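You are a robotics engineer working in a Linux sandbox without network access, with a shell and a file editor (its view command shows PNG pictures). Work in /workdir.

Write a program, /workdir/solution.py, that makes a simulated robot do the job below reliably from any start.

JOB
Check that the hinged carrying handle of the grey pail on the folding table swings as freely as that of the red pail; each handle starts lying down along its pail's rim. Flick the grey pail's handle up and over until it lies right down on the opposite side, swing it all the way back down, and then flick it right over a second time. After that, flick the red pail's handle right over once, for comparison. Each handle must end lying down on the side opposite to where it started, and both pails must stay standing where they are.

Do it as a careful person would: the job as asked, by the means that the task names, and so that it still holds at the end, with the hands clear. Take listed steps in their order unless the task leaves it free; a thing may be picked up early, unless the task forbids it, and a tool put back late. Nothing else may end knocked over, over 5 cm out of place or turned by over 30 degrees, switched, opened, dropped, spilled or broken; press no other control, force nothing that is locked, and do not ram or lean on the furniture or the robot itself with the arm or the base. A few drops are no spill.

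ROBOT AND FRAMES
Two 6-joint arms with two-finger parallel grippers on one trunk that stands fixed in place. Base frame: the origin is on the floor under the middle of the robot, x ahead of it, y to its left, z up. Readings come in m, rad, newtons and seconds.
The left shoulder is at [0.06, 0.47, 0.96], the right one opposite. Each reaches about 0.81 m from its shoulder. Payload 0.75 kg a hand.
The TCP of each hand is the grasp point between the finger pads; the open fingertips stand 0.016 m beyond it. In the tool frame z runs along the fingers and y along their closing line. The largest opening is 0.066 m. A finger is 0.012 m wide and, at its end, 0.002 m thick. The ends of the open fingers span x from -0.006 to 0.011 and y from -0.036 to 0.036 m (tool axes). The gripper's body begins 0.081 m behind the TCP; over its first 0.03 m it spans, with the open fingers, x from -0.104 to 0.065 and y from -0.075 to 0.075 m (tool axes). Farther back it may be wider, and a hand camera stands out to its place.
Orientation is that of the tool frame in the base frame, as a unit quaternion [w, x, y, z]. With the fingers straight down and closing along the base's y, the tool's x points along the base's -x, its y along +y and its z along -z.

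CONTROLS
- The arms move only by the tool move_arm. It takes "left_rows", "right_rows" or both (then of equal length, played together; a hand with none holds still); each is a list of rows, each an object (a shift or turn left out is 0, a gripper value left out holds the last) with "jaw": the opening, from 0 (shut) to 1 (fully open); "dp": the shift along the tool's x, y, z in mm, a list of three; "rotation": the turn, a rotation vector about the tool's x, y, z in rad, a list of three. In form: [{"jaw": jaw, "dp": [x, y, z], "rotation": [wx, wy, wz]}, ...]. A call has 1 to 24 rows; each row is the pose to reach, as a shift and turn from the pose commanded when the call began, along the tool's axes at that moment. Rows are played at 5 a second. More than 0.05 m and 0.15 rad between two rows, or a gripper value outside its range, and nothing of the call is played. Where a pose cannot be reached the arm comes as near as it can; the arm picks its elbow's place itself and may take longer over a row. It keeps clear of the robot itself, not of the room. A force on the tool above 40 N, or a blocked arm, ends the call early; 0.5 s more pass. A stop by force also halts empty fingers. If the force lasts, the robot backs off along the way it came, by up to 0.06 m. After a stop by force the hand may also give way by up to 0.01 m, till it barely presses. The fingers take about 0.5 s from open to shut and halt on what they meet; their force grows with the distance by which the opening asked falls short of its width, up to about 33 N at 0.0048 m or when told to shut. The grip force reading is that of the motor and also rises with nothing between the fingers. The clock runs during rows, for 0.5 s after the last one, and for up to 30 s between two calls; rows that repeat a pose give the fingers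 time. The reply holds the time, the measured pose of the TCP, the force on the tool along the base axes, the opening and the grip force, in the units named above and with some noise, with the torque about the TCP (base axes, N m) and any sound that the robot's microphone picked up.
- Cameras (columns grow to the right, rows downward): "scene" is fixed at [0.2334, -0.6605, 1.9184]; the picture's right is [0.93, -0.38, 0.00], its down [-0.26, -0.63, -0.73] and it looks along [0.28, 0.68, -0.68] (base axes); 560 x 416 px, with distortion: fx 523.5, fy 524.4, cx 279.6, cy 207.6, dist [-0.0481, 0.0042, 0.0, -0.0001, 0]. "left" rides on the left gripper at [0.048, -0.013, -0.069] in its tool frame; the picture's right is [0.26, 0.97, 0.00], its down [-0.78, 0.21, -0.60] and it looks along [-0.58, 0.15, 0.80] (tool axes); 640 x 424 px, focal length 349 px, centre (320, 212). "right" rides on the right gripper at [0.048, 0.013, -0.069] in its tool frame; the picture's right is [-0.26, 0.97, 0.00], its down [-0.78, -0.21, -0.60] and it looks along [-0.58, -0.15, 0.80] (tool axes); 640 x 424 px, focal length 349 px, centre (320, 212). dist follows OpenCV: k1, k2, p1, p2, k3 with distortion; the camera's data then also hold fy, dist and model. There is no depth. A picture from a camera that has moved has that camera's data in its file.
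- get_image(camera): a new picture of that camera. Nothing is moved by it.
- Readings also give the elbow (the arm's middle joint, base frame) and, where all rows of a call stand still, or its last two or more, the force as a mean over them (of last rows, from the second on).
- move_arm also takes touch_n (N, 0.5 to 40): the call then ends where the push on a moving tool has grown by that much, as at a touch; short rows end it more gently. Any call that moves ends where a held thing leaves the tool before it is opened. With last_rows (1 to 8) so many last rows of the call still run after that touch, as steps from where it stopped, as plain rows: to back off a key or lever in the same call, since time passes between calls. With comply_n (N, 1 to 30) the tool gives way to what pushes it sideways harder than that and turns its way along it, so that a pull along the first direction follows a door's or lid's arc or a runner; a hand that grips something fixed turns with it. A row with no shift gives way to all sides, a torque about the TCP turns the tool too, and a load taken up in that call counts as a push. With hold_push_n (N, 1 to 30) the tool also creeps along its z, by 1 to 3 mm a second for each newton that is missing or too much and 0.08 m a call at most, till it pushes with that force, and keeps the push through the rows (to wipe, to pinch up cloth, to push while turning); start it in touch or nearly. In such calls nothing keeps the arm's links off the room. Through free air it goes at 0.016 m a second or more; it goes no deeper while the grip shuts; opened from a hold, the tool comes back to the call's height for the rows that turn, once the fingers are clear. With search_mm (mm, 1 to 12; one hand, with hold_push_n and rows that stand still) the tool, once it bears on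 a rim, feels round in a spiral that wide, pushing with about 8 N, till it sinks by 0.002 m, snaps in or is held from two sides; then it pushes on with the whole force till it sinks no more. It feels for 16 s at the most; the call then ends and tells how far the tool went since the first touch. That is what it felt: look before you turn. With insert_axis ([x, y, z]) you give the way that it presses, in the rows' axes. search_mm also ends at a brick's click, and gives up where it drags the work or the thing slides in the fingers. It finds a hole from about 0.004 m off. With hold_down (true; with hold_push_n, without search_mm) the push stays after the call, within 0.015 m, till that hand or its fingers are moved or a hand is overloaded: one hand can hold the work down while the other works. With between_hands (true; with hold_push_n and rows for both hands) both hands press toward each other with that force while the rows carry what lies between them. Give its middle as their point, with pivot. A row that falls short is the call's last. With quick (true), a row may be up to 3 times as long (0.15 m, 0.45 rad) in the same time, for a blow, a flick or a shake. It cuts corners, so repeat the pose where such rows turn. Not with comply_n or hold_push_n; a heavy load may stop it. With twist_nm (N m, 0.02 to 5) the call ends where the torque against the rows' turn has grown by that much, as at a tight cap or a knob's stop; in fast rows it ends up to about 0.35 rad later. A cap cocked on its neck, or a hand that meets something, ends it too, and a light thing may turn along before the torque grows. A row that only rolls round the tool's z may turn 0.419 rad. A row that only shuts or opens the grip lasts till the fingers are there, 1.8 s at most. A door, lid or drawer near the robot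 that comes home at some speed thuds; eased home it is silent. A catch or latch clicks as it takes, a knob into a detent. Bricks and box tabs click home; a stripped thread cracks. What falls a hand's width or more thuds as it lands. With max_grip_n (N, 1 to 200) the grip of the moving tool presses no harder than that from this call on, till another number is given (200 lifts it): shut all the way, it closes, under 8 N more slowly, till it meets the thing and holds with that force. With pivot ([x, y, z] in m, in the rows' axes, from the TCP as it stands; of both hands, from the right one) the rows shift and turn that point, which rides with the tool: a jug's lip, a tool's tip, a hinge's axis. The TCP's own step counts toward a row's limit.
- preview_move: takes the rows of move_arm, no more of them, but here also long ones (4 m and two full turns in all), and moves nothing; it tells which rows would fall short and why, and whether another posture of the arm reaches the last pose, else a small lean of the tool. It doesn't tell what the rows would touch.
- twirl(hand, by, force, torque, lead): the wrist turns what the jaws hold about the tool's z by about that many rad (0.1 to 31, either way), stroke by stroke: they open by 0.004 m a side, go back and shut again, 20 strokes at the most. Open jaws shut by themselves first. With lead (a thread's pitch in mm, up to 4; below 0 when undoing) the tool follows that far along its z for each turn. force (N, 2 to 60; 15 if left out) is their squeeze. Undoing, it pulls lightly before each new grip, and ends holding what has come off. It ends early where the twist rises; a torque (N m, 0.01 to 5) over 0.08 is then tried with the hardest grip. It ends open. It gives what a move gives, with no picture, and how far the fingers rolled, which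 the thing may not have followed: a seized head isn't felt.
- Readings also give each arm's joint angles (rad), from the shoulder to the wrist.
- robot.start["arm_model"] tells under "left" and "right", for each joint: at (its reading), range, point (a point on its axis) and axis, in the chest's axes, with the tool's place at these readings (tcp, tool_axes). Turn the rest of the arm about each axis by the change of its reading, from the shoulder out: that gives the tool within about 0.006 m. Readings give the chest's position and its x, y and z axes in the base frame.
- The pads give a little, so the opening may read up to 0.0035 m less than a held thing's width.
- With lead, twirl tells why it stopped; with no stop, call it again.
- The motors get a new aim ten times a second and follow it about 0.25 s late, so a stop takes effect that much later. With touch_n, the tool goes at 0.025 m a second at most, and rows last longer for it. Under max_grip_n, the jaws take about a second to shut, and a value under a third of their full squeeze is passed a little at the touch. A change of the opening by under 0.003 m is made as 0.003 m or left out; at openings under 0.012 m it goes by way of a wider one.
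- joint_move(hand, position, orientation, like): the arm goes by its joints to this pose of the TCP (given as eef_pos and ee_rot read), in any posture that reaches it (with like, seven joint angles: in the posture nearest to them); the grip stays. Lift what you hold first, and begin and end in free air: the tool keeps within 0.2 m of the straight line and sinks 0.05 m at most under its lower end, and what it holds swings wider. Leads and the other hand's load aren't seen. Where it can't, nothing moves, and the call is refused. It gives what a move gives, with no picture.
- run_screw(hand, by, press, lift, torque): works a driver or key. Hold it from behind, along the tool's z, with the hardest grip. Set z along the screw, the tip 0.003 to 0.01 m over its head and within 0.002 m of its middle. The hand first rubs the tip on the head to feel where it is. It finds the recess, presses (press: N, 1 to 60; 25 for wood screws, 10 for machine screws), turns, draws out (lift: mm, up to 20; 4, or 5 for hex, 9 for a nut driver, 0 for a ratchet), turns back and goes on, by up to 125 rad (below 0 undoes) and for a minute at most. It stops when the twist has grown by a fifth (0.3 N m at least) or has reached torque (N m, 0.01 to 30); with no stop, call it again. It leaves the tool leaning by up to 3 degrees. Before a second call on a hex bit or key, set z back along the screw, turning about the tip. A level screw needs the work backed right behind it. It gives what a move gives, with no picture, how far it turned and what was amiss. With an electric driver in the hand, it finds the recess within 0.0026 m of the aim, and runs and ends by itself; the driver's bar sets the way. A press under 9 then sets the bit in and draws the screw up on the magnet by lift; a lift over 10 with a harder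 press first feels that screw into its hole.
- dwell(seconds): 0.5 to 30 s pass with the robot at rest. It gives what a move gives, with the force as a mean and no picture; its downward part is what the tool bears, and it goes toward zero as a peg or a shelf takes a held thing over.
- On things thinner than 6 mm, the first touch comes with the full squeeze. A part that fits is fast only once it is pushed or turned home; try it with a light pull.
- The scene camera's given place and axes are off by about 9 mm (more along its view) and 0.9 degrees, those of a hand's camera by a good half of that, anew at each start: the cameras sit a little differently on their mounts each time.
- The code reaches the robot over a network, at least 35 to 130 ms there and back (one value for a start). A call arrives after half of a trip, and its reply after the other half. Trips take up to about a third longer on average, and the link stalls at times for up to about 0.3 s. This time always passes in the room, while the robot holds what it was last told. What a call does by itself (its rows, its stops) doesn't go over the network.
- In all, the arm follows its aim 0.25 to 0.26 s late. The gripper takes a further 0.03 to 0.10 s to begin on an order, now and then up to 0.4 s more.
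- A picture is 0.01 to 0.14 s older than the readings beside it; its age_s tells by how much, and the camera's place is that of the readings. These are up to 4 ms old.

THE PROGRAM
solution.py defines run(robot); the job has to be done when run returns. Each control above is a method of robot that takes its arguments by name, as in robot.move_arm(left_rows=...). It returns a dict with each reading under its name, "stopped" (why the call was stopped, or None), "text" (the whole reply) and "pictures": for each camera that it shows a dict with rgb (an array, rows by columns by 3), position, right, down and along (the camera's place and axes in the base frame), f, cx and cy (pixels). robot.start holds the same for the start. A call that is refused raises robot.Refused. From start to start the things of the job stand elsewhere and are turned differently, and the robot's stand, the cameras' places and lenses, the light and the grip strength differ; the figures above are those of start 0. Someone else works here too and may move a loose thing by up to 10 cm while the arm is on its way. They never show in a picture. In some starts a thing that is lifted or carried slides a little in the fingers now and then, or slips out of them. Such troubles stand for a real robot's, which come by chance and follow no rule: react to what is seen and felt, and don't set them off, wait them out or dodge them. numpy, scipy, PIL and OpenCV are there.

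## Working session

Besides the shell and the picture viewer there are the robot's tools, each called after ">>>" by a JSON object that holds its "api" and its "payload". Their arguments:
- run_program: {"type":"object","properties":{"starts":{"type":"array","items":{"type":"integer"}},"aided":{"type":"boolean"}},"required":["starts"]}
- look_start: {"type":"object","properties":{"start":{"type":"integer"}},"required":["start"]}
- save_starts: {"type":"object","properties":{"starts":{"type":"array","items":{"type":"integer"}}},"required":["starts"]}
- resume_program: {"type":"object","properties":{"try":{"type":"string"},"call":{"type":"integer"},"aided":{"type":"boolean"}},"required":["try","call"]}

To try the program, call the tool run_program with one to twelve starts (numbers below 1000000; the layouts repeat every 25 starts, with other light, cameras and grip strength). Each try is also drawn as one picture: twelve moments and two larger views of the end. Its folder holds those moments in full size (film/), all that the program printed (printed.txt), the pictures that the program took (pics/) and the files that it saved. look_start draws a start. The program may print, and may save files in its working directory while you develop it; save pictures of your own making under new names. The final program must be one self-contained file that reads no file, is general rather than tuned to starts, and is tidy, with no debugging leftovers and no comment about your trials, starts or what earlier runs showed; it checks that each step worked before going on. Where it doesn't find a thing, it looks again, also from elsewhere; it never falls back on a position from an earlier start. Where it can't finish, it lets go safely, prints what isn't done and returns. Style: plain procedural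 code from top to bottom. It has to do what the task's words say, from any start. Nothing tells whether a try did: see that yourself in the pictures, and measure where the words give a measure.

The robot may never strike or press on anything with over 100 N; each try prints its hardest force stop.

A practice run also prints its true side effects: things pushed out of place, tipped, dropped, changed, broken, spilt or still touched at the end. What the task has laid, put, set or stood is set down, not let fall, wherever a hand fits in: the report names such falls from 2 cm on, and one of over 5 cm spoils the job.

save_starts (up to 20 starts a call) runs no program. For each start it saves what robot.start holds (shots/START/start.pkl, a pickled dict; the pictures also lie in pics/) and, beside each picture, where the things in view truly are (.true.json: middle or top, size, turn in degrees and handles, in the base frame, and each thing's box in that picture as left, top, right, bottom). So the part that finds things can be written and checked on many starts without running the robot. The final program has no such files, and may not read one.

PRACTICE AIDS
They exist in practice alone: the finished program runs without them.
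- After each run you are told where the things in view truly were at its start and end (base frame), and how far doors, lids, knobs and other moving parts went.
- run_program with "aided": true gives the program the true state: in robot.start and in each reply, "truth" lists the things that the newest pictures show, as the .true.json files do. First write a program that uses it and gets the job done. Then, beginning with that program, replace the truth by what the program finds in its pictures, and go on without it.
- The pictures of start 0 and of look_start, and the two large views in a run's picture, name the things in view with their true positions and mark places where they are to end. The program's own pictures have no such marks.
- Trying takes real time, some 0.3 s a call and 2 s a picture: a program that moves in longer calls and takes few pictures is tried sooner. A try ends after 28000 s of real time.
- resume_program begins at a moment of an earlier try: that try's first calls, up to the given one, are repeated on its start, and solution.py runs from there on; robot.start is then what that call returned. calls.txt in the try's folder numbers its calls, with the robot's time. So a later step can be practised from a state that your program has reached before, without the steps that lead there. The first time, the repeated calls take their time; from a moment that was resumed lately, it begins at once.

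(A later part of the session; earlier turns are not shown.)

```bash
cd /workdir/dev; cat src/e_job*
```

```text
# ---------------------------------------------------------------- the job
# An overview looks at a spot so far ahead of and beside the middle of the work, from such a height.

OVERVIEWS = (0, 0.12, 0.38), (0, -0.12, 0.45), (0.1, 0.3, 0.45), (-0.1, 0, 0.3)


def park_others(robot, world, arm):
    """Bring every arm but this one back to where it started."""
    for other in world['arms']:
        if other is not arm and np.abs(other['q'] - other['home']).max() > 0.1:
            transit(robot, world, other, other['home'] + other['error'], other.get('pail'))


def look(robot, world, arm, target, wishes, pail=None):
    """A picture of target from near one of the wished places; None if the arm can't get there."""
    park_others(robot, world, arm)
    q = look_joints(world, arm, target, wishes, pail)
    if q is None or not transit(robot, world, arm, q, arm.get('pail')):
        return None
    arm['pail'] = pail
    return take_image(robot, arm)


def find_pails(robot, world):
    """Look over the table, each time from another place, till both pails are found."""
    for (ahead, aside, height), arm in itertools.islice(world['overviews'], 8):
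        target = WORK_MIDDLE + [ahead, aside * arm['side'], -0.05]
        image = look(robot, world, arm, target, [target + [-0.32, 0.2 * arm['side'], height]])
        fits = find_places(arm, image, WORK_MIDDLE, (0.27, 0.5, 0.072)) if image else {}
        for pail in world['pails']:
            fit, spin = fits.get(pail['colour']), pail['pose'][3]
            if fit and not pail['found']:
                if not pail['turn known']:
                    spin = find_turn(image, fit, np.radians(np.arange(-180, 180, 2)), LYING)['pose'][3]
                pail['pose'][:], pail['found'] = fit['pose'], True
                add_doubt(world, pail, 0.5)
                absorb(world, arm, pail, fit)
                pail['pose'][3] = spin
                report(world, arm, pail, 'found', fit, LYING)  #DEV
        if all(pail['found'] for pail in world['pails']):
            return True
    return False


def inspect(robot, world, arm, pail):
    """Look at the whole pail from an end of its hinge, to learn its pose and its handle's angle."""
    pail['seen by'] = None
    for swerve, height in ((0, 0.14), (0, 0.2), (30, 0.1), (-30, 0.16), (55, 0.16), (-55, 0.22), (0, 0.3), (90, 0.25)):
        middle, hinge = pail['pose'][:3].copy(), about(Z, pail['pose'][3] + np.radians(swerve)) @ Y
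        image = look(robot, world, arm, middle, [middle + end * 0.3 * hinge + height * Z for end in (1, -1)], pail)
        fit = find_places(arm, image, middle, (0.135, 0.135, 0.036)).get(pail['colour']) if image else None
        if not fit:
            continue
        if pail['turn known']:
            fit = find_turn(image, fit, pail['pose'][3] + np.radians(np.arange(-45, 45, 1.5)), None)
        else:
            fit = find_turn(image, fit, pail['pose'][3] + np.radians(np.arange(-180, 180, 1.5)), LYING)
            pail['pose'][3] = fit['pose'][3]
        angle = handle_angle(image, fit['view'])
        if angle is None or fit['score'] < GOOD_FIT or (fit['lead'] < 4 and not pail['turn known']):
            continue
        slack = loose_spread(fit['view'], 0.002, 0.01, 0.02)
        whole = fit_view(image, lambda eye: pail_edges(eye, angle), fit['view'], slack)
        miss = step_between(camera_view(arm, pail['pose']), whole['view'])
        has_moved = miss @ np.linalg.solve(expected_spread(world, arm, pail) + slack, miss) > 30
        if has_moved: note('! inspect moved', miss)  #DEV
        if has_moved:
            add_doubt(world, pail, [0.1, 0.1, 0.005, 0.5])
        absorb(world, arm, pail, whole)
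        pail['angle'], pail['turn known'], pail['seen by'] = angle, True, arm
        report(world, arm, pail, 'inspect', whole, angle)  #DEV
        if arm['looks'] > 1:
            return True
    return pail['seen by'] is arm


def track(robot, world, arm, pail):
    """Refine the pail's pose from close by. Returns False if it isn't where it should be.

    Each such alarm leads to a new look at the whole pail, so the next one needs better grounds.
    """
    image, view, spread = take_image(robot, arm), camera_view(arm, pail['pose']), expected_spread(world, arm, pail)
    fit, elsewhere = (fit_view(image, lambda eye: pail_edges(eye, pail['angle']), view, spread + doubt)
                      for doubt in (0, loose_spread(view, 0.015, 0, 0.05)))
    trust, shift = 1 + pail['alarms'], np.linalg.norm(elsewhere['view'][0] - fit['view'][0])
    moved = elsewhere['total'] > fit['total'] + 8 * trust and shift > 0.006
    there = fit['score'] > GOOD_FIT / trust ** 0.4 and fit['surprise'] < 40 * trust and not moved
    if there:
        absorb(world, arm, pail, fit)
    else:
        pail['alarms'] += 1
    report(world, arm, pail, 'track', fit, pail['angle'])  #DEV
    if not there: note('! track', fit['score'], fit['surprise'], elsewhere['total'] - fit['total'], np.linalg.norm(elsewhere['view'][0] - fit['view'][0]))  #DEV
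    return there


def from_side(side, angle):
    """The handle's angle as counted from this side, and the other way round."""
    return angle if side > 0 else np.pi - angle


def wire_height(robot, world, arm, pail, side, way, planned):
    """How high the wire has come beside the lip, seen with the finger under it."""
    image, view = take_image(robot, arm), camera_view(arm, pail['pose'])
    spread = expected_spread(world, arm, pail) + loose_spread(view, 0.003, 0.02, 0.01)
    angles = np.linspace(LYING, planned + wire_angle(way, 0.004), 30)
    fits = [fit_view(image, lambda eye: pail_edges(eye, from_side(side, angle)), view, spread) for angle in angles]
    best = np.argmax([fit['total'] for fit in fits])
    report(world, arm, pail, 'lift', fits[best], from_side(side, angles[best]))  #DEV
    note('heights', np.array([fit['total'] for fit in fits]).round().astype(int).tolist())  #DEV
    return WIRE_RADIUS * np.sin(way['table'][0, 0]) * np.sin(angles[best])


def lead_handle(robot, world, pail, side, way):
    """Slip a finger under the wire and lead it over the top. Returns whether the handle came up."""
    arm, raised = way['arm'], from_side(side, pail['angle'])
    (first, last), beside_lip = swing_range(way, raised), wire_angle(way, 0.024)
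    at = {'angle': first, 'back': STAND_OFF}
    world['way'] = way  #DEV

    def joints(angles, backs):
        return arm_joints(arm, *swing_pose(pail, side, way, angles, backs, pail['reach in']), way['branch'])

    def go(angle, back, rows):
        angles, backs = np.linspace([at['angle'], at['back']], [angle, back], rows + 1)[1:].T
        arrived = follow(robot, arm, joints(angles, backs))
        here = -1 if arrived else nearest_on(arm, joints(angles, backs))
        at.update(angle=angles[here], back=backs[here])
        return arrived

    if not transit(robot, world, arm, joints([first], [STAND_OFF])[0], pail):
        return False
    if not (all(track(robot, world, arm, pail) and go(first, back, 4) for back in (0.04, 0.012, 0))
            and go(raised - wire_angle(way, 0.002), 0, 2) and track(robot, world, arm, pail)):
        go(first, STAND_OFF, 4)
        return False
    if raised < beside_lip:
        moved = go(0.6 * beside_lip, 0, 4) and go(beside_lip, 0, 3)
        height = wire_height(robot, world, arm, pail, side, way, beside_lip)
        note('height', height * 1000)  #DEV
        if height < 0.0145 or not moved:
            stuck_on_lip = height > 0.001
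            pail['reach in'] += -0.0015 if stuck_on_lip else 0.0015
            if stuck_on_lip:
                go(first, 0, 5)
            go(at['angle'], 0.06, 4)
            return False
    for stop in np.r_[WAY_ANGLES[1:-1], last]:
        if stop > at['angle'] and not go(stop, 0, int(np.ceil((stop - at['angle']) / 0.11))):
            break
        if STOPS and stop < last: take_image(robot, arm); report(world, arm, pail, 'arc%.0f' % np.degrees(stop), None, None)  #DEV
    go(at['angle'], 0.06, 3)
    return True


def swing_over(robot, world, pail):
    """Bring the handle from the side where it lies right down onto the other. Returns whether it lies there."""
    side, pail['reach in'], pail['alarms'] = None, 0.0, 0
    for _ in range(12):
        towards = side or (1 if pail['angle'] < np.pi / 2 else -1)
        ways = [plan_swing(world, arm, pail, towards, from_side(towards, pail['angle'])) for arm in world['arms']]
        ways = [w for w in ways if w['arm']['hand'] in HANDS]  #DEV
        way = min(ways, key=lambda way: way['cost'] - 1.5 * (way['arm'] is pail['seen by']))
        arm = way['arm']
        note('PLAN', pail['colour'], towards, arm['hand'], [w['cost'] for w in ways], '[%d%d%d]' % (way['end'], way['finger'], way['branch']), '[%s d%.0f]' % (' '.join('/'.join('%.0f' % v for v in row) for row in np.degrees(way['table'].T)), 100 * drag_on_pail(way['table'], np.linspace(0, 2, 40)).max()))  #DEV
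        if pail['seen by'] is arm and way['cost'] < INFEASIBLE:
            if lead_handle(robot, world, pail, towards, way):
                side = towards
                pail['reach in'] += 0.001  # in case the wire was lost on the way
            add_doubt(world, pail, [0.008, 0.008, 0, 0.06])
        if not (inspect(robot, world, arm, pail) or inspect(robot, world, other_arm(world, arm), pail)):
            note('! search again')  #DEV
            park_others(robot, world, None)
            pail['found'] = False
            if not find_pails(robot, world):
                return False
        elif side and from_side(side, pail['angle']) > np.radians(176):
            return True
    return False


def run(robot):
    world = new_world(robot)
    world['overviews'] = itertools.cycle(itertools.product(OVERVIEWS, world['arms']))
    grey, red = world['pails']
    steps = [(grey, "flick the grey pail's handle over"), (grey, "swing the grey pail's handle back"),
             (grey, "flick the grey pail's handle over a second time"), (red, "flick the red pail's handle over")]
    steps = steps[FIRST:]  #DEV
    try:
        if find_pails(robot, world):
            while steps and swing_over(robot, world, steps[0][0]):
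                print('Done:', steps.pop(0)[1])
        else:
            print('The two pails were not found.')
        park_others(robot, world, None)
    except robot.Refused as refusal:
        print('The robot refused a call:', refusal)
    for _, text in steps:
        print('Not done:', text)
```

```bash
cd /workdir/dev; cat lib.py; echo ------; cat src/z_dev.py; echo ------; cat src/a_head.py; echo -----; ls -la ../runs/*/log.pkl | awk '{print $5, $9}' | tail -70; echo; cat t18.py
```

```text
import pickle,sys,time,glob,json,os
LOG=[]
for _f in 'a_head b_arm c_see c_shape c_cam c_find d_plan e_job'.split(): exec(compile(open('/workdir/dev/src/%s.py'%_f).read(),_f,'exec'))
from mont import mont
np.set_printoptions(linewidth=200,suppress=True,precision=2)
NAMES={'grey':'well pail handle','red':'flush pail handle'}
def draw(image,view,edges,z=1,gam=0.8,res=False):
    im=(255*(image.get('rgb',np.clip(np.exp(image['log'])-20,0,255))[:,:,::-1]/255.)**gam).astype(np.uint8)
    im=cv2.resize(im,None,fx=z,fy=z,interpolation=cv2.INTER_CUBIC)
    px=spaced_samples(image,view,edges)[0];off,w,_=nearest_edges(image,view,edges,2)
    for p,o,k in zip(px,off,w): cv2.circle(im,tuple(int(round(((v+0.5)*z-0.5)*8)) for v in p),9,(0,255,0) if k>0.4 and abs(o)<1.2 else (255,0,255),-1,cv2.LINE_AA,3)
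    return im
SG=1
if os.path.exists('/workdir/dev/G.pkl'): G.update(pickle.load(open('/workdir/dev/G.pkl','rb')))
def drawn(s,h):
    p,A=read_pose(s,h);P=s['pictures'][h]
    return (np.array(P['position'])-p)@A,Rotation.from_matrix(A.T@np.c_[P['right'],P['down'],P['along']]).as_matrix()
NOTES=[]
def fmt(v):
    if isinstance(v,(float,np.floating)): return '%.3f'%v if abs(v)<2 else '%.1f'%v
    if isinstance(v,np.ndarray): return np.array2string(v,precision=3)
    if isinstance(v,(tuple,list)): return '('+' '.join(map(fmt,v))+')'
    return str(v)
def note(*a): NOTES.append(' '.join(map(fmt,a)))
class Rb: pass
------


import pickle, traceback
NAMES = {'grey': 'well pail handle', 'red': 'flush pail handle'}
NOTES, TRUE, FIRST, HANDS = [], {}, 0, 'left right'
def fmt(v):
    if isinstance(v, (float, np.floating)): return '%.3f' % v if abs(v) < 2 else '%.1f' % v
    if isinstance(v, np.ndarray): return np.array2string(v, precision=3, suppress_small=True, max_line_width=300)
    if isinstance(v, (tuple, list)): return '(' + ' '.join(map(fmt, v)) + ')'
    return str(v)
def note(*a): NOTES.append(' '.join(map(fmt, a)))
def report(world, arm, pail, tag, fit, angle):
    pic = [l for l in LOG if l['kind'] == 'pic']; l = pic[-1]
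    tr = l['truth'] or []; tr = tr['things'] if isinstance(tr, dict) else tr
    t = next((t for t in tr if t['name'] == NAMES[pail['colour']]), None)
    view = camera_view(arm, pail['pose'])
    l.setdefault('fits', []).append(dict(tag=tag, name=pail['colour'], view=fit and fit['view'], angle=angle, ekf=view, true=t, way={k: v for k, v in world.get('way', {}).items() if k != 'arm'}))
    l['mount'] = arm['mount']
    txt = '#%d %s %s %s' % (len(pic) - 1, pail['colour'], arm['hand'][0], tag)
    if fit: txt += ' s%.2f T%.0f u%.0f a%.1f' % (fit['score'], fit['total'], fit['surprise'], np.degrees(angle))
    if tag[:3] in ('tra', 'lif', 'arc'):
        for nm, v in (('ekf', view), ('fit', fit and fit['view'])):
            if v is None: continue
            R = v[1] @ arm['mount'][1].T; p = v[0] - R @ arm['mount'][0]
            c = min((p + R @ [x, -world['way']['finger'] * FINGER_FACE, FINGER_END] for x in FINGER_CORNERS), key=np.linalg.norm)
            txt += ' %s r%.1f z%.1f' % (nm, 1e3 * (np.linalg.norm(c) if tag[:3] == 'arc' else np.hypot(*c[:2])), 1e3 * c[2])
        txt += ' drv' + fmt((1e3 * [m for m in LOG if 'err' in m][-1]['err']).round(1))
    else: txt += ' pose %s %.1f err %s' % (fmt(pail['pose'][:3]), np.degrees(pail['pose'][3]), fmt((arm['error'] * 1e3).round()))
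    if t: txt += ' | true %.1f %s %.0f' % (90 - t['now'], t['pivot'], (np.degrees(np.arctan2(t['axis'][1], t['axis'][0])) + 90) % 360 - 180)
    NOTES.append(txt)
run0 = run
def run(robot):
    LOG.append(dict(kind='start', start=dict(robot.start)))
    try: run0(robot)
    except Exception: NOTES.append(traceback.format_exc()); print('CRASH')
    pickle.dump(LOG, open('log.pkl', 'wb')); open('notes.txt', 'w').write('\n'.join(NOTES) + '\n')
------
"""Swing the carrying handles of the grey and the red pail over with one fingertip.

A hand camera finds a pail by fitting a model of its edges. One finger of the open hand slips
under the wire of the handle, lifts it past the lip and leads it over the top, from where the
handle falls onto the other side. Every swing is checked in a new picture.
"""
import itertools

import cv2
import numpy as np
from scipy.ndimage import gaussian_filter1d, maximum_filter1d
from scipy.optimize import least_squares
from scipy.spatial.transform import Rotation

X, Y, Z = np.eye(3)


def turn(vector):
    """Rotation matrices for rotation vectors."""
    vector = np.asarray(vector, float)
    return Rotation.from_rotvec(vector.reshape(-1, 3)).as_matrix().reshape(vector.shape[:-1] + (3, 3))


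def about(axis, angle):
    return turn(np.multiply.outer(angle, axis))


def rotvec(matrix):
    return Rotation.from_matrix(matrix).as_rotvec()


def unit(vector):
    return vector / np.linalg.norm(vector, axis=-1, keepdims=True)

-----
13046910 ../runs/003_start0/log.pkl
17131399 ../runs/008_start0/log.pkl
12239835 ../runs/009_start0/log.pkl
10004 ../runs/010_start0/log.pkl
17135349 ../runs/011_start0/log.pkl
29420658 ../runs/014_start0/log.pkl
17480 ../runs/015_start0/log.pkl
17480 ../runs/015_start1/log.pkl
17480 ../runs/015_start3/log.pkl
25361570 ../runs/016_start0/log.pkl
25320215 ../runs/016_start1/log.pkl
25333023 ../runs/016_start29/log.pkl
25343954 ../runs/016_start34/log.pkl
25355693 ../runs/016_start7/log.pkl
25339060 ../runs/019_start6/log.pkl
31904488 ../runs/020_start11/log.pkl
31944973 ../runs/020_start12/log.pkl
32753475 ../runs/020_start3/log.pkl
36891600 ../runs/020_start6/log.pkl
35206084 ../runs/021_start1/log.pkl
36038093 ../runs/021_start11/log.pkl
39339338 ../runs/021_start2/log.pkl
38482251 ../runs/021_start5/log.pkl
40139855 ../runs/022_start13/log.pkl
38464841 ../runs/022_start6/log.pkl
8924601 ../runs/023_start13/log.pkl
23756993 ../runs/023_start38/log.pkl
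35208706 ../runs/024_start32/log.pkl
35214628 ../runs/024_start33/log.pkl
35219042 ../runs/024_start35/log.pkl
35236493 ../runs/024_start37/log.pkl
36048952 ../runs/024_start39/log.pkl
38488653 ../runs/025_start26/log.pkl
36074512 ../runs/025_start28/log.pkl
35203268 ../runs/025_start51/log.pkl
31934552 ../runs/025_start53/log.pkl
38485058 ../runs/025_start54/log.pkl
36037442 ../runs/025_start55/log.pkl
35210407 ../runs/025_start59/log.pkl
37726990 ../runs/025_start61/log.pkl
35212734 ../runs/026_start31/log.pkl
34373544 ../runs/026_start38/log.pkl
40176495 ../runs/026_start53/log.pkl
34378407 ../runs/026_start63/log.pkl
36873110 ../runs/026_start77/log.pkl
39356511 ../runs/026_start78/log.pkl
34383124 ../runs/026_start88/log.pkl
35225699 ../runs/027_start100/log.pkl
36030342 ../runs/027_start101/log.pkl
39353559 ../runs/027_start102/log.pkl
35214269 ../runs/027_start104/log.pkl
39313358 ../runs/027_start105/log.pkl
36857618 ../runs/027_start108/log.pkl
35206384 ../runs/027_start109/log.pkl
35210015 ../runs/027_start110/log.pkl
36895074 ../runs/027_start111/log.pkl
35253003 ../runs/027_start112/log.pkl
36860236 ../runs/027_start114/log.pkl
28746502 ../runs/031_start23/log.pkl

from lib import *
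L=pickle.load(open('/workdir/runs/%s/log.pkl'%sys.argv[1],'rb'))
P=[l for l in L if l['kind']=='pic']
rb=Rb(); rb.start=L[0]['start']
world=new_world(rb);ims=[]
for i in map(int,sys.argv[2:]):
    l=P[i];arm=world['arms'][l['hand']=='right'];im=prepare(l['P'],arm['free']);f=l['fits'][-1];view=f['ekf']
    sp=loose_spread(view,0.001,0.003,0.005)+VIEW_NOISE
    for d in (0,loose_spread(view,0.015,0,0.05)):
        fit=fit_view(im,lambda eye:pail_edges(eye,f['angle']),view,sp+d)
        print(i,round(fit['total'],1),round(fit['score'],3),step_between(view,fit['view'])*1e3)
        ims.append(draw(im,fit['view'],pail_edges(fit['view'][0],f['angle'])))
mont(ims,'/tmp/v.png',2)
```

```bash
cd /workdir/dev; cat src/c_see.py src/c_shape.py src/c_cam.py
```

```text
# ---------------------------------------------------------------- fitting edges to a picture
# Edges are points with their tangents and lengths. A view is the camera's place and axes in their frame.


def prepare(picture, mask=None):
    """A picture made ready for fitting; the mask marks what the fingers leave free."""
    rgb = np.asarray(picture['rgb'])
    return {'log': cv2.GaussianBlur(np.log(rgb.astype(np.float32) + 20), (0, 0), 0.7),
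            'f': picture['f'], 'centre': np.array([picture['cx'], picture['cy']]) - 0.5,
            'free': np.ones(rgb.shape[:2], np.float32) if mask is None else mask}


def project(image, view, points):
    seen = (points - view[0]) @ view[1]
    return image['f'] * seen[..., :2] / np.maximum(seen[..., 2:], 0.005) + image['centre']


def pick(plane, pixels):
    flat = pixels.reshape(len(pixels), -1, 2).astype(np.float32)
    return cv2.remap(plane, flat, None, cv2.INTER_LINEAR).reshape(pixels.shape[:-1] + plane.shape[2:])


def shifted(view, step):
    return view[0] + step[:3], turn(step[3:]) @ view[1]


def step_between(view, other):
    return np.r_[other[0] - view[0], rotvec(other[1] @ view[1].T)]


def spaced_samples(image, view, edges):
    """Visible edge points about 7 px apart: pixels, normals, and how a step of the view shifts them."""
    points, tangents, lengths = edges
    rays = points - view[0]
    planes = np.cross(tangents, rays)
    depth, pixels = np.maximum(rays @ view[1][:, 2], 0.005), project(image, view, points)
    normals = planes @ view[1][:, :2]
    size = np.linalg.norm(normals, axis=1) + 1e-9
    run = lengths * image['f'] * size / depth ** 2 * (depth > 0.03) * (pick(image['free'], pixels) > 0.9)
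    keep = np.diff(np.floor(np.cumsum(run) / 7), prepend=0) > 0
    rates = -(image['f'] / depth / size)[:, None] * np.c_[planes, np.cross(rays, planes)]
    return pixels[keep], (normals / size[:, None])[keep], rates[keep]


def colour_slope(change):
    grey = change.mean(-1)
    return np.sqrt(grey ** 2 + 4 * ((change - grey[..., None]) ** 2).sum(-1))


def edge_profiles(image, pixels, normals, reach):
    """How much the picture looks like a sharp edge at each offset along the normals, from 0 to 1."""
    line = pixels[:, None] + np.arange(-reach - 1, reach + 2)[:, None] * normals[:, None]
    along = normals[:, None, ::-1] * [1, -1]
    colours = np.mean([pick(image['log'], line + k * along) for k in (-2.3, 0, 2.3)], 0)
    free = pick(image['free'], line) > 0.9
    change = (colours[:, 2:] - colours[:, :-2]) / 2 * (free[:, 2:] & free[:, :-2])[..., None]
    linked = (np.linalg.norm(np.diff(pixels, axis=0), axis=1) < 14) & ((normals[1:] * normals[:-1]).sum(1) > 0.9)
    for _ in range(3):
        flow = np.diff(change, axis=0) * linked[:, None, None] / 3
        change[:-1] += flow
        change[1:] -= flow
    slope = np.maximum(change[..., 0], 0) / 3 if image.get('dark') else colour_slope(change)
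    return slope / (slope + 0.008 + gaussian_filter1d(slope, 4, axis=1, mode='nearest'))


def search_view(image, edges_from, view, root, start):
    """Random search, coarse to fine, over steps root @ u of the view, where u is a standard normal."""
    here = shifted(view, root @ start)
    pixels, normals, rates = spaced_samples(image, here, edges_from(here[0]))
    if len(pixels) < 20:
        return start
    rates = rates @ root
    reach = int(min(3 * np.linalg.norm(rates, axis=1).max() + 8, 70))
    profiles = edge_profiles(image, pixels, normals, reach)
    profiles -= gaussian_filter1d(profiles, 4, axis=1, mode='nearest')
    rows, random = np.arange(len(pixels)) * (2 * reach + 1), np.random.default_rng(0)
    tries = np.r_[[start], random.normal(size=(3000, 6))]
    for blur, keep in ((5, 150), (3.5, 100), (2.5, 60), (1.5, 40), (1, 20), (0.7, 1)):
        soft = gaussian_filter1d(maximum_filter1d(profiles, max(2 * int(blur) - 1, 1), axis=1), 0.6 * blur, axis=1)
        soft[:, [0, -1]] = soft.mean()
        offsets = np.clip(np.rint((tries - start) @ rates.T).astype(int) + reach, 0, 2 * reach)
        best = tries[np.argsort(0.3 * (tries ** 2).sum(1) - soft.ravel()[offsets + rows].sum(1))[:keep]]
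        scatter = np.linalg.cholesky(np.linalg.inv(4 * rates.T @ rates / len(rates) / blur ** 2 + 2 * np.eye(6)))
        tries = np.r_[best, best[random.integers(keep, size=2500)] + random.normal(size=(2500, 6)) @ scatter.T]
    return best[0]


def nearest_edges(image, view, edges, reach):
    """For each sample the offset and the weight of the best edge within reach, and its rates."""
    pixels, normals, rates = spaced_samples(image, view, edges)
    if not len(pixels):
        return np.zeros(1), np.zeros(1), np.zeros((1, 6))
    profiles = edge_profiles(image, pixels, normals, reach + 6)[:, 5:-5]
    before, middle, after = profiles[:, :-2], profiles[:, 1:-1], profiles[:, 2:]
    offsets, peak = np.arange(-reach, reach + 1), (middle >= before) & (middle > after)
    best = np.arange(len(pixels)), (peak * middle * np.exp(-(offsets / reach) ** 2)).argmax(1)
    part = (before - after) / 2 / np.minimum(before - 2 * middle + after, -1e-6)
    return (offsets + part.clip(-0.5, 0.5))[best], (peak * np.clip(2.5 * middle - 0.5, 0, 1))[best], rates


def evidence(image, view, edges, slack=1):
    """How much better the edges match where they are than a little aside: a log odds, and the mean."""
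    pixels, normals, _ = spaced_samples(image, view, edges)
    if not len(pixels):
        return 0.0, 0.0
    profiles = maximum_filter1d(edge_profiles(image, pixels, normals, 12), 2 * slack + 1, axis=1)
    total = (profiles[:, 12] - profiles[:, np.r_[2:9, 16:23]].mean(1)).sum()
    return total - 0.1 * len(pixels), total / max(len(pixels), 60)


def fit_view(image, edges_from, view, spread):
    """Refine an expected view with covariance spread; information and pull tell what the picture says of it."""
    root, u = np.linalg.cholesky(spread), np.zeros(6)
    for _ in range(2):
        u = search_view(image, edges_from, view, root, u)
    for reach in (4, 3, 3, 2, 2):
        here = shifted(view, root @ u)
        offsets, strength, rates = nearest_edges(image, here, edges_from(here[0]), reach)
        for _ in range(3):
            weights = strength / (1 + (offsets / (0.4 * reach)) ** 2) / 5
            information = rates.T @ (rates * weights[:, None])
            pull = root.T @ rates.T @ (weights * offsets) - u
            change = np.linalg.solve(root.T @ information @ root + np.eye(6), pull)
            u, offsets = u + change, offsets - rates @ root @ change
    here = shifted(view, root @ u)
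    total, score = evidence(image, here, edges_from(here[0]))
    return {'view': here, 'information': information, 'pull': rates.T @ (weights * offsets),
            'total': total, 'score': score, 'surprise': u @ u}


def line_edge(start, end, count):
    start, end = np.asarray(start, float), np.asarray(end, float)
    return (start + np.outer((np.arange(count) + 0.5) / count, end - start), np.tile(unit(end - start), (count, 1)),
            np.full(count, np.linalg.norm(end - start) / count))


def joined(parts):
    return tuple(np.concatenate(column) for column in zip(*parts))


# ---------------------------------------------------------------- the shape of a pail
# A pail has its middle on the hinge axis; its axes are x away from the spout, y along the hinge, z up.
# The handle's angle counts from +x over the top.

LIP_RADIUS, LIP_HEIGHT, LIP_HALF_WIDTH, LIP_HALF_HEIGHT, LIP_LEAN = 0.1156, 0.01255, 0.00385, 0.0076, 0.00085
WALL_RADIUS, WALL_SLOPE, FOOT_HEIGHT = 0.1123, 0.11, -0.2174
WIRE_RADIUS = 0.126
LYING = np.radians(-3)


def wall_radius(height):
    return WALL_RADIUS + WALL_SLOPE * height


def tube_edges(eye, centres, radius):
    tangents = np.gradient(centres, axis=0)
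    across = unit(np.cross(tangents, centres - eye)) * radius
    return joined((centres + side * across, unit(tangents), np.linalg.norm(tangents, axis=1)) for side in (1, -1))


def box_edges(eye, low, high, rounding):
    """The edges of an upright box with rounded corners that border a face turned to the eye."""
    corners = np.array([low, high]) + [[rounding], [-rounding]]
    k, a, b = np.array(list(itertools.product(range(3), (1, -1), (1, -1)))).T
    along, first, second = np.eye(3)[k], a[:, None] * np.eye(3)[k - 1], b[:, None] * np.eye(3)[k - 2]
    half = (corners[1] - corners[0]) / 2
    middle = corners.mean(0) + (first + second) * half
    to_first, to_second = ((face * (eye - middle)).sum(1, keepdims=True) for face in (first, second))
    both_show = (to_first > 0) & (to_second > 0)
    out = unit(np.where(both_show, first + second, abs(to_second) * first + abs(to_first) * second))
    points = (middle + rounding * out)[:, None] + np.linspace(-0.93, 0.93, 14)[:, None] * (along * half)[:, None]
    lengths = half[k] / 7 * (np.maximum(to_first, to_second)[:, 0] > 0)
    return points.reshape(-1, 3), along.repeat(14, 0), lengths.repeat(14)


def in_sight(eye, edges, slack):
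    """The edges, with no length where the wall or the lip is in the way by more than slack."""
    rays = edges[0] - eye
    hidden = np.zeros(len(rays), bool)
    for level, slope, low, high in ((wall_radius(eye[2]), WALL_SLOPE, FOOT_HEIGHT, 0.008), (0.1185, 0, 0.007, 0.019)):
        a = rays[:, 0] ** 2 + rays[:, 1] ** 2 - (slope * rays[:, 2]) ** 2
        b = rays[:, :2] @ eye[:2] - level * slope * rays[:, 2]
        square = b * b - a * (eye[:2] @ eye[:2] - level ** 2)
        for side in (1, -1):
            part = (side * np.sqrt(np.maximum(square, 0)) - b) / a
            height, behind = eye[2] + part * rays[:, 2], (1 - part) * np.linalg.norm(rays, axis=1)
            hidden |= (square > 0) & (part > 0) & (behind > slack) & (height > low) & (height < high)
    return edges[0], edges[1], edges[2] * ~hidden


def round_edges(eye, spout=0.0073):
    """Outlines of the lip, the wall and the foot."""
    turns = np.linspace(0, 2 * np.pi, 360, endpoint=False)
    outward = np.c_[np.cos(turns), np.sin(turns), 0 * turns]
    ring = outward * (LIP_RADIUS + spout * np.exp(-((turns - np.pi) / 0.255) ** 2))[:, None] + LIP_HEIGHT * Z
    tangents = np.gradient(ring, axis=0)
    across = unit(np.cross(tangents, Z))
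    up = (eye[2] - LIP_HEIGHT) / LIP_HALF_HEIGHT
    out = (((eye - ring) * across).sum(1) - LIP_LEAN * up) / LIP_HALF_WIDTH
    wide, tall = across * LIP_HALF_WIDTH, across * LIP_LEAN + Z * LIP_HALF_HEIGHT
    level, parts = wall_radius(eye[2]), []
    for side in (1, -1):
        touch = (np.arctan2(up, out) + side * np.arccos(1 / np.maximum(np.hypot(out, up), 1)))[:, None]
        points = ring + wide * np.cos(touch) + tall * np.sin(touch)
        shown = (np.hypot(out, up) > 1) & ((np.cos(touch) > -0.3) | (np.sin(touch) > 0))[:, 0]
        parts.append(in_sight(eye, (points, unit(tangents), np.linalg.norm(tangents, axis=1) * shown), 0.04))
        if np.hypot(*eye[:2]) > level + 0.02:
            flank = about(Z, side * np.arccos(level / np.hypot(*eye[:2]))) @ unit(eye * [1, 1, 0])
            parts.append(line_edge(*(flank * wall_radius(z) + z * Z for z in (FOOT_HEIGHT + 0.01, -0.04)), 90))
    parts.append((outward * wall_radius(FOOT_HEIGHT) + FOOT_HEIGHT * Z, np.cross(Z, outward),
                  0.0015 * (outward @ eye > level + 0.02)))
    return joined(parts)


def fitting_edges(eye):
    """Edges of the two lugs and of the six ribs under the lip."""
    lug = (0.108, -0.0133, -0.016), (0.1224, 0.0133, 0.0128), 0.0015
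    rib = (0.107, -0.0012, -0.0404), (0.1187, 0.0012, 0.008), 0.0005
    parts = []
    for degrees, box in [(90, lug), (-90, lug)] + [(60 * k, rib) for k in range(6)]:
        axes = about(Z, np.radians(degrees))
        points, tangents, lengths = box_edges(eye @ axes, *box)
        points[:, 0] = np.maximum(points[:, 0], np.sqrt(wall_radius(points[:, 2]) ** 2 - points[:, 1] ** 2) + 0.0002)
        parts.append((points @ axes.T, tangents @ axes.T, lengths))
    return in_sight(eye, joined(parts), 0.0)


def handle_edges(eye, angle):
    """Outlines of the wire and of the roller on it."""
    bow = WIRE_RADIUS * np.array([np.cos(angle), 0, np.sin(angle)])
    around, along = np.radians(np.linspace(2, 68, 90))[:, None], np.linspace(-0.039, 0.039, 30)[:, None]
    parts = [tube_edges(eye, np.sin(around) * bow + side * WIRE_RADIUS * np.cos(around) * Y, 0.002) for side in (1, -1)]
    return in_sight(eye, joined(parts + [tube_edges(eye, bow + along * Y, 0.0104 - 0.87 * along ** 2)]), 0.002)


def pail_edges(eye, angle):
    return joined([round_edges(eye), fitting_edges(eye)] + ([] if angle is None else [handle_edges(eye, angle)]))


# ---------------------------------------------------------------- the hand cameras
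# The tips of the open fingers, in the tool frame.

FINGER_CORNERS, FINGER_FACE, FINGER_END = (-0.002, 0.0078), 0.033, 0.0163


def finger_outline(side):
    """Corners of one finger's outline as its camera sees it: back, tip, front."""
    far, near = (np.array([x, side * FINGER_FACE, FINGER_END]) for x in FINGER_CORNERS)
    back = near + [0, side * 0.002, 0]
    return np.array([back + 0.075 * np.array([0.211, side * 0.416, -1]), back, near, far,
                     far + 0.12 * np.array([-0.35, side * 0.095, -1])])


def finger_edges():
    parts = []
    for side in (1, -1):
        outline = finger_outline(side)
        for first, low, high in ((0, 0.6, 0.98), (2, 0.15, 0.85), (3, 0.02, 0.42)):
            span = outline[first + 1] - outline[first]
            points, tangents, lengths = line_edge(outline[first] + low * span, outline[first] + high * span, 50)
            parts.append((points, -side * tangents, lengths * (3 if first == 2 else 1)))
    return parts


def calibrate_camera(arm, pictures):
    """Find how the camera really sits on the hand from the fingers in its pictures."""
    image = prepare(pictures[0])
    image.update(log=np.mean([prepare(picture)['log'] for picture in pictures], 0), dark=True)
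    (place, axes), edges = arm['drawn mount'], finger_edges()
    spread = np.diag(np.repeat([0.0045, 0.006], 3) ** 2)
    mounts = [fit_view(image, lambda eye: joined(edges), (place + shift * axes[:, 2], axes), spread)['view']
              for shift in np.linspace(-0.024, 0.024, 7)]
    worst = [min(evidence(image, mount, edge)[0] for edge in edges) for mount in mounts]
    arm['mount'], arm['mount score'] = mounts[np.argmax(worst)], max(worst)
    arm['dbg'] = worst, mounts  #DEV
    covered = np.zeros(image['free'].shape, np.uint8)
    for side in (1, -1):
        cv2.fillPoly(covered, [project(image, arm['mount'], finger_outline(side)).astype(np.int32)], 1)
    arm['free'] = 1 - cv2.dilate(covered, np.ones((7, 7))).astype(np.float32)
```

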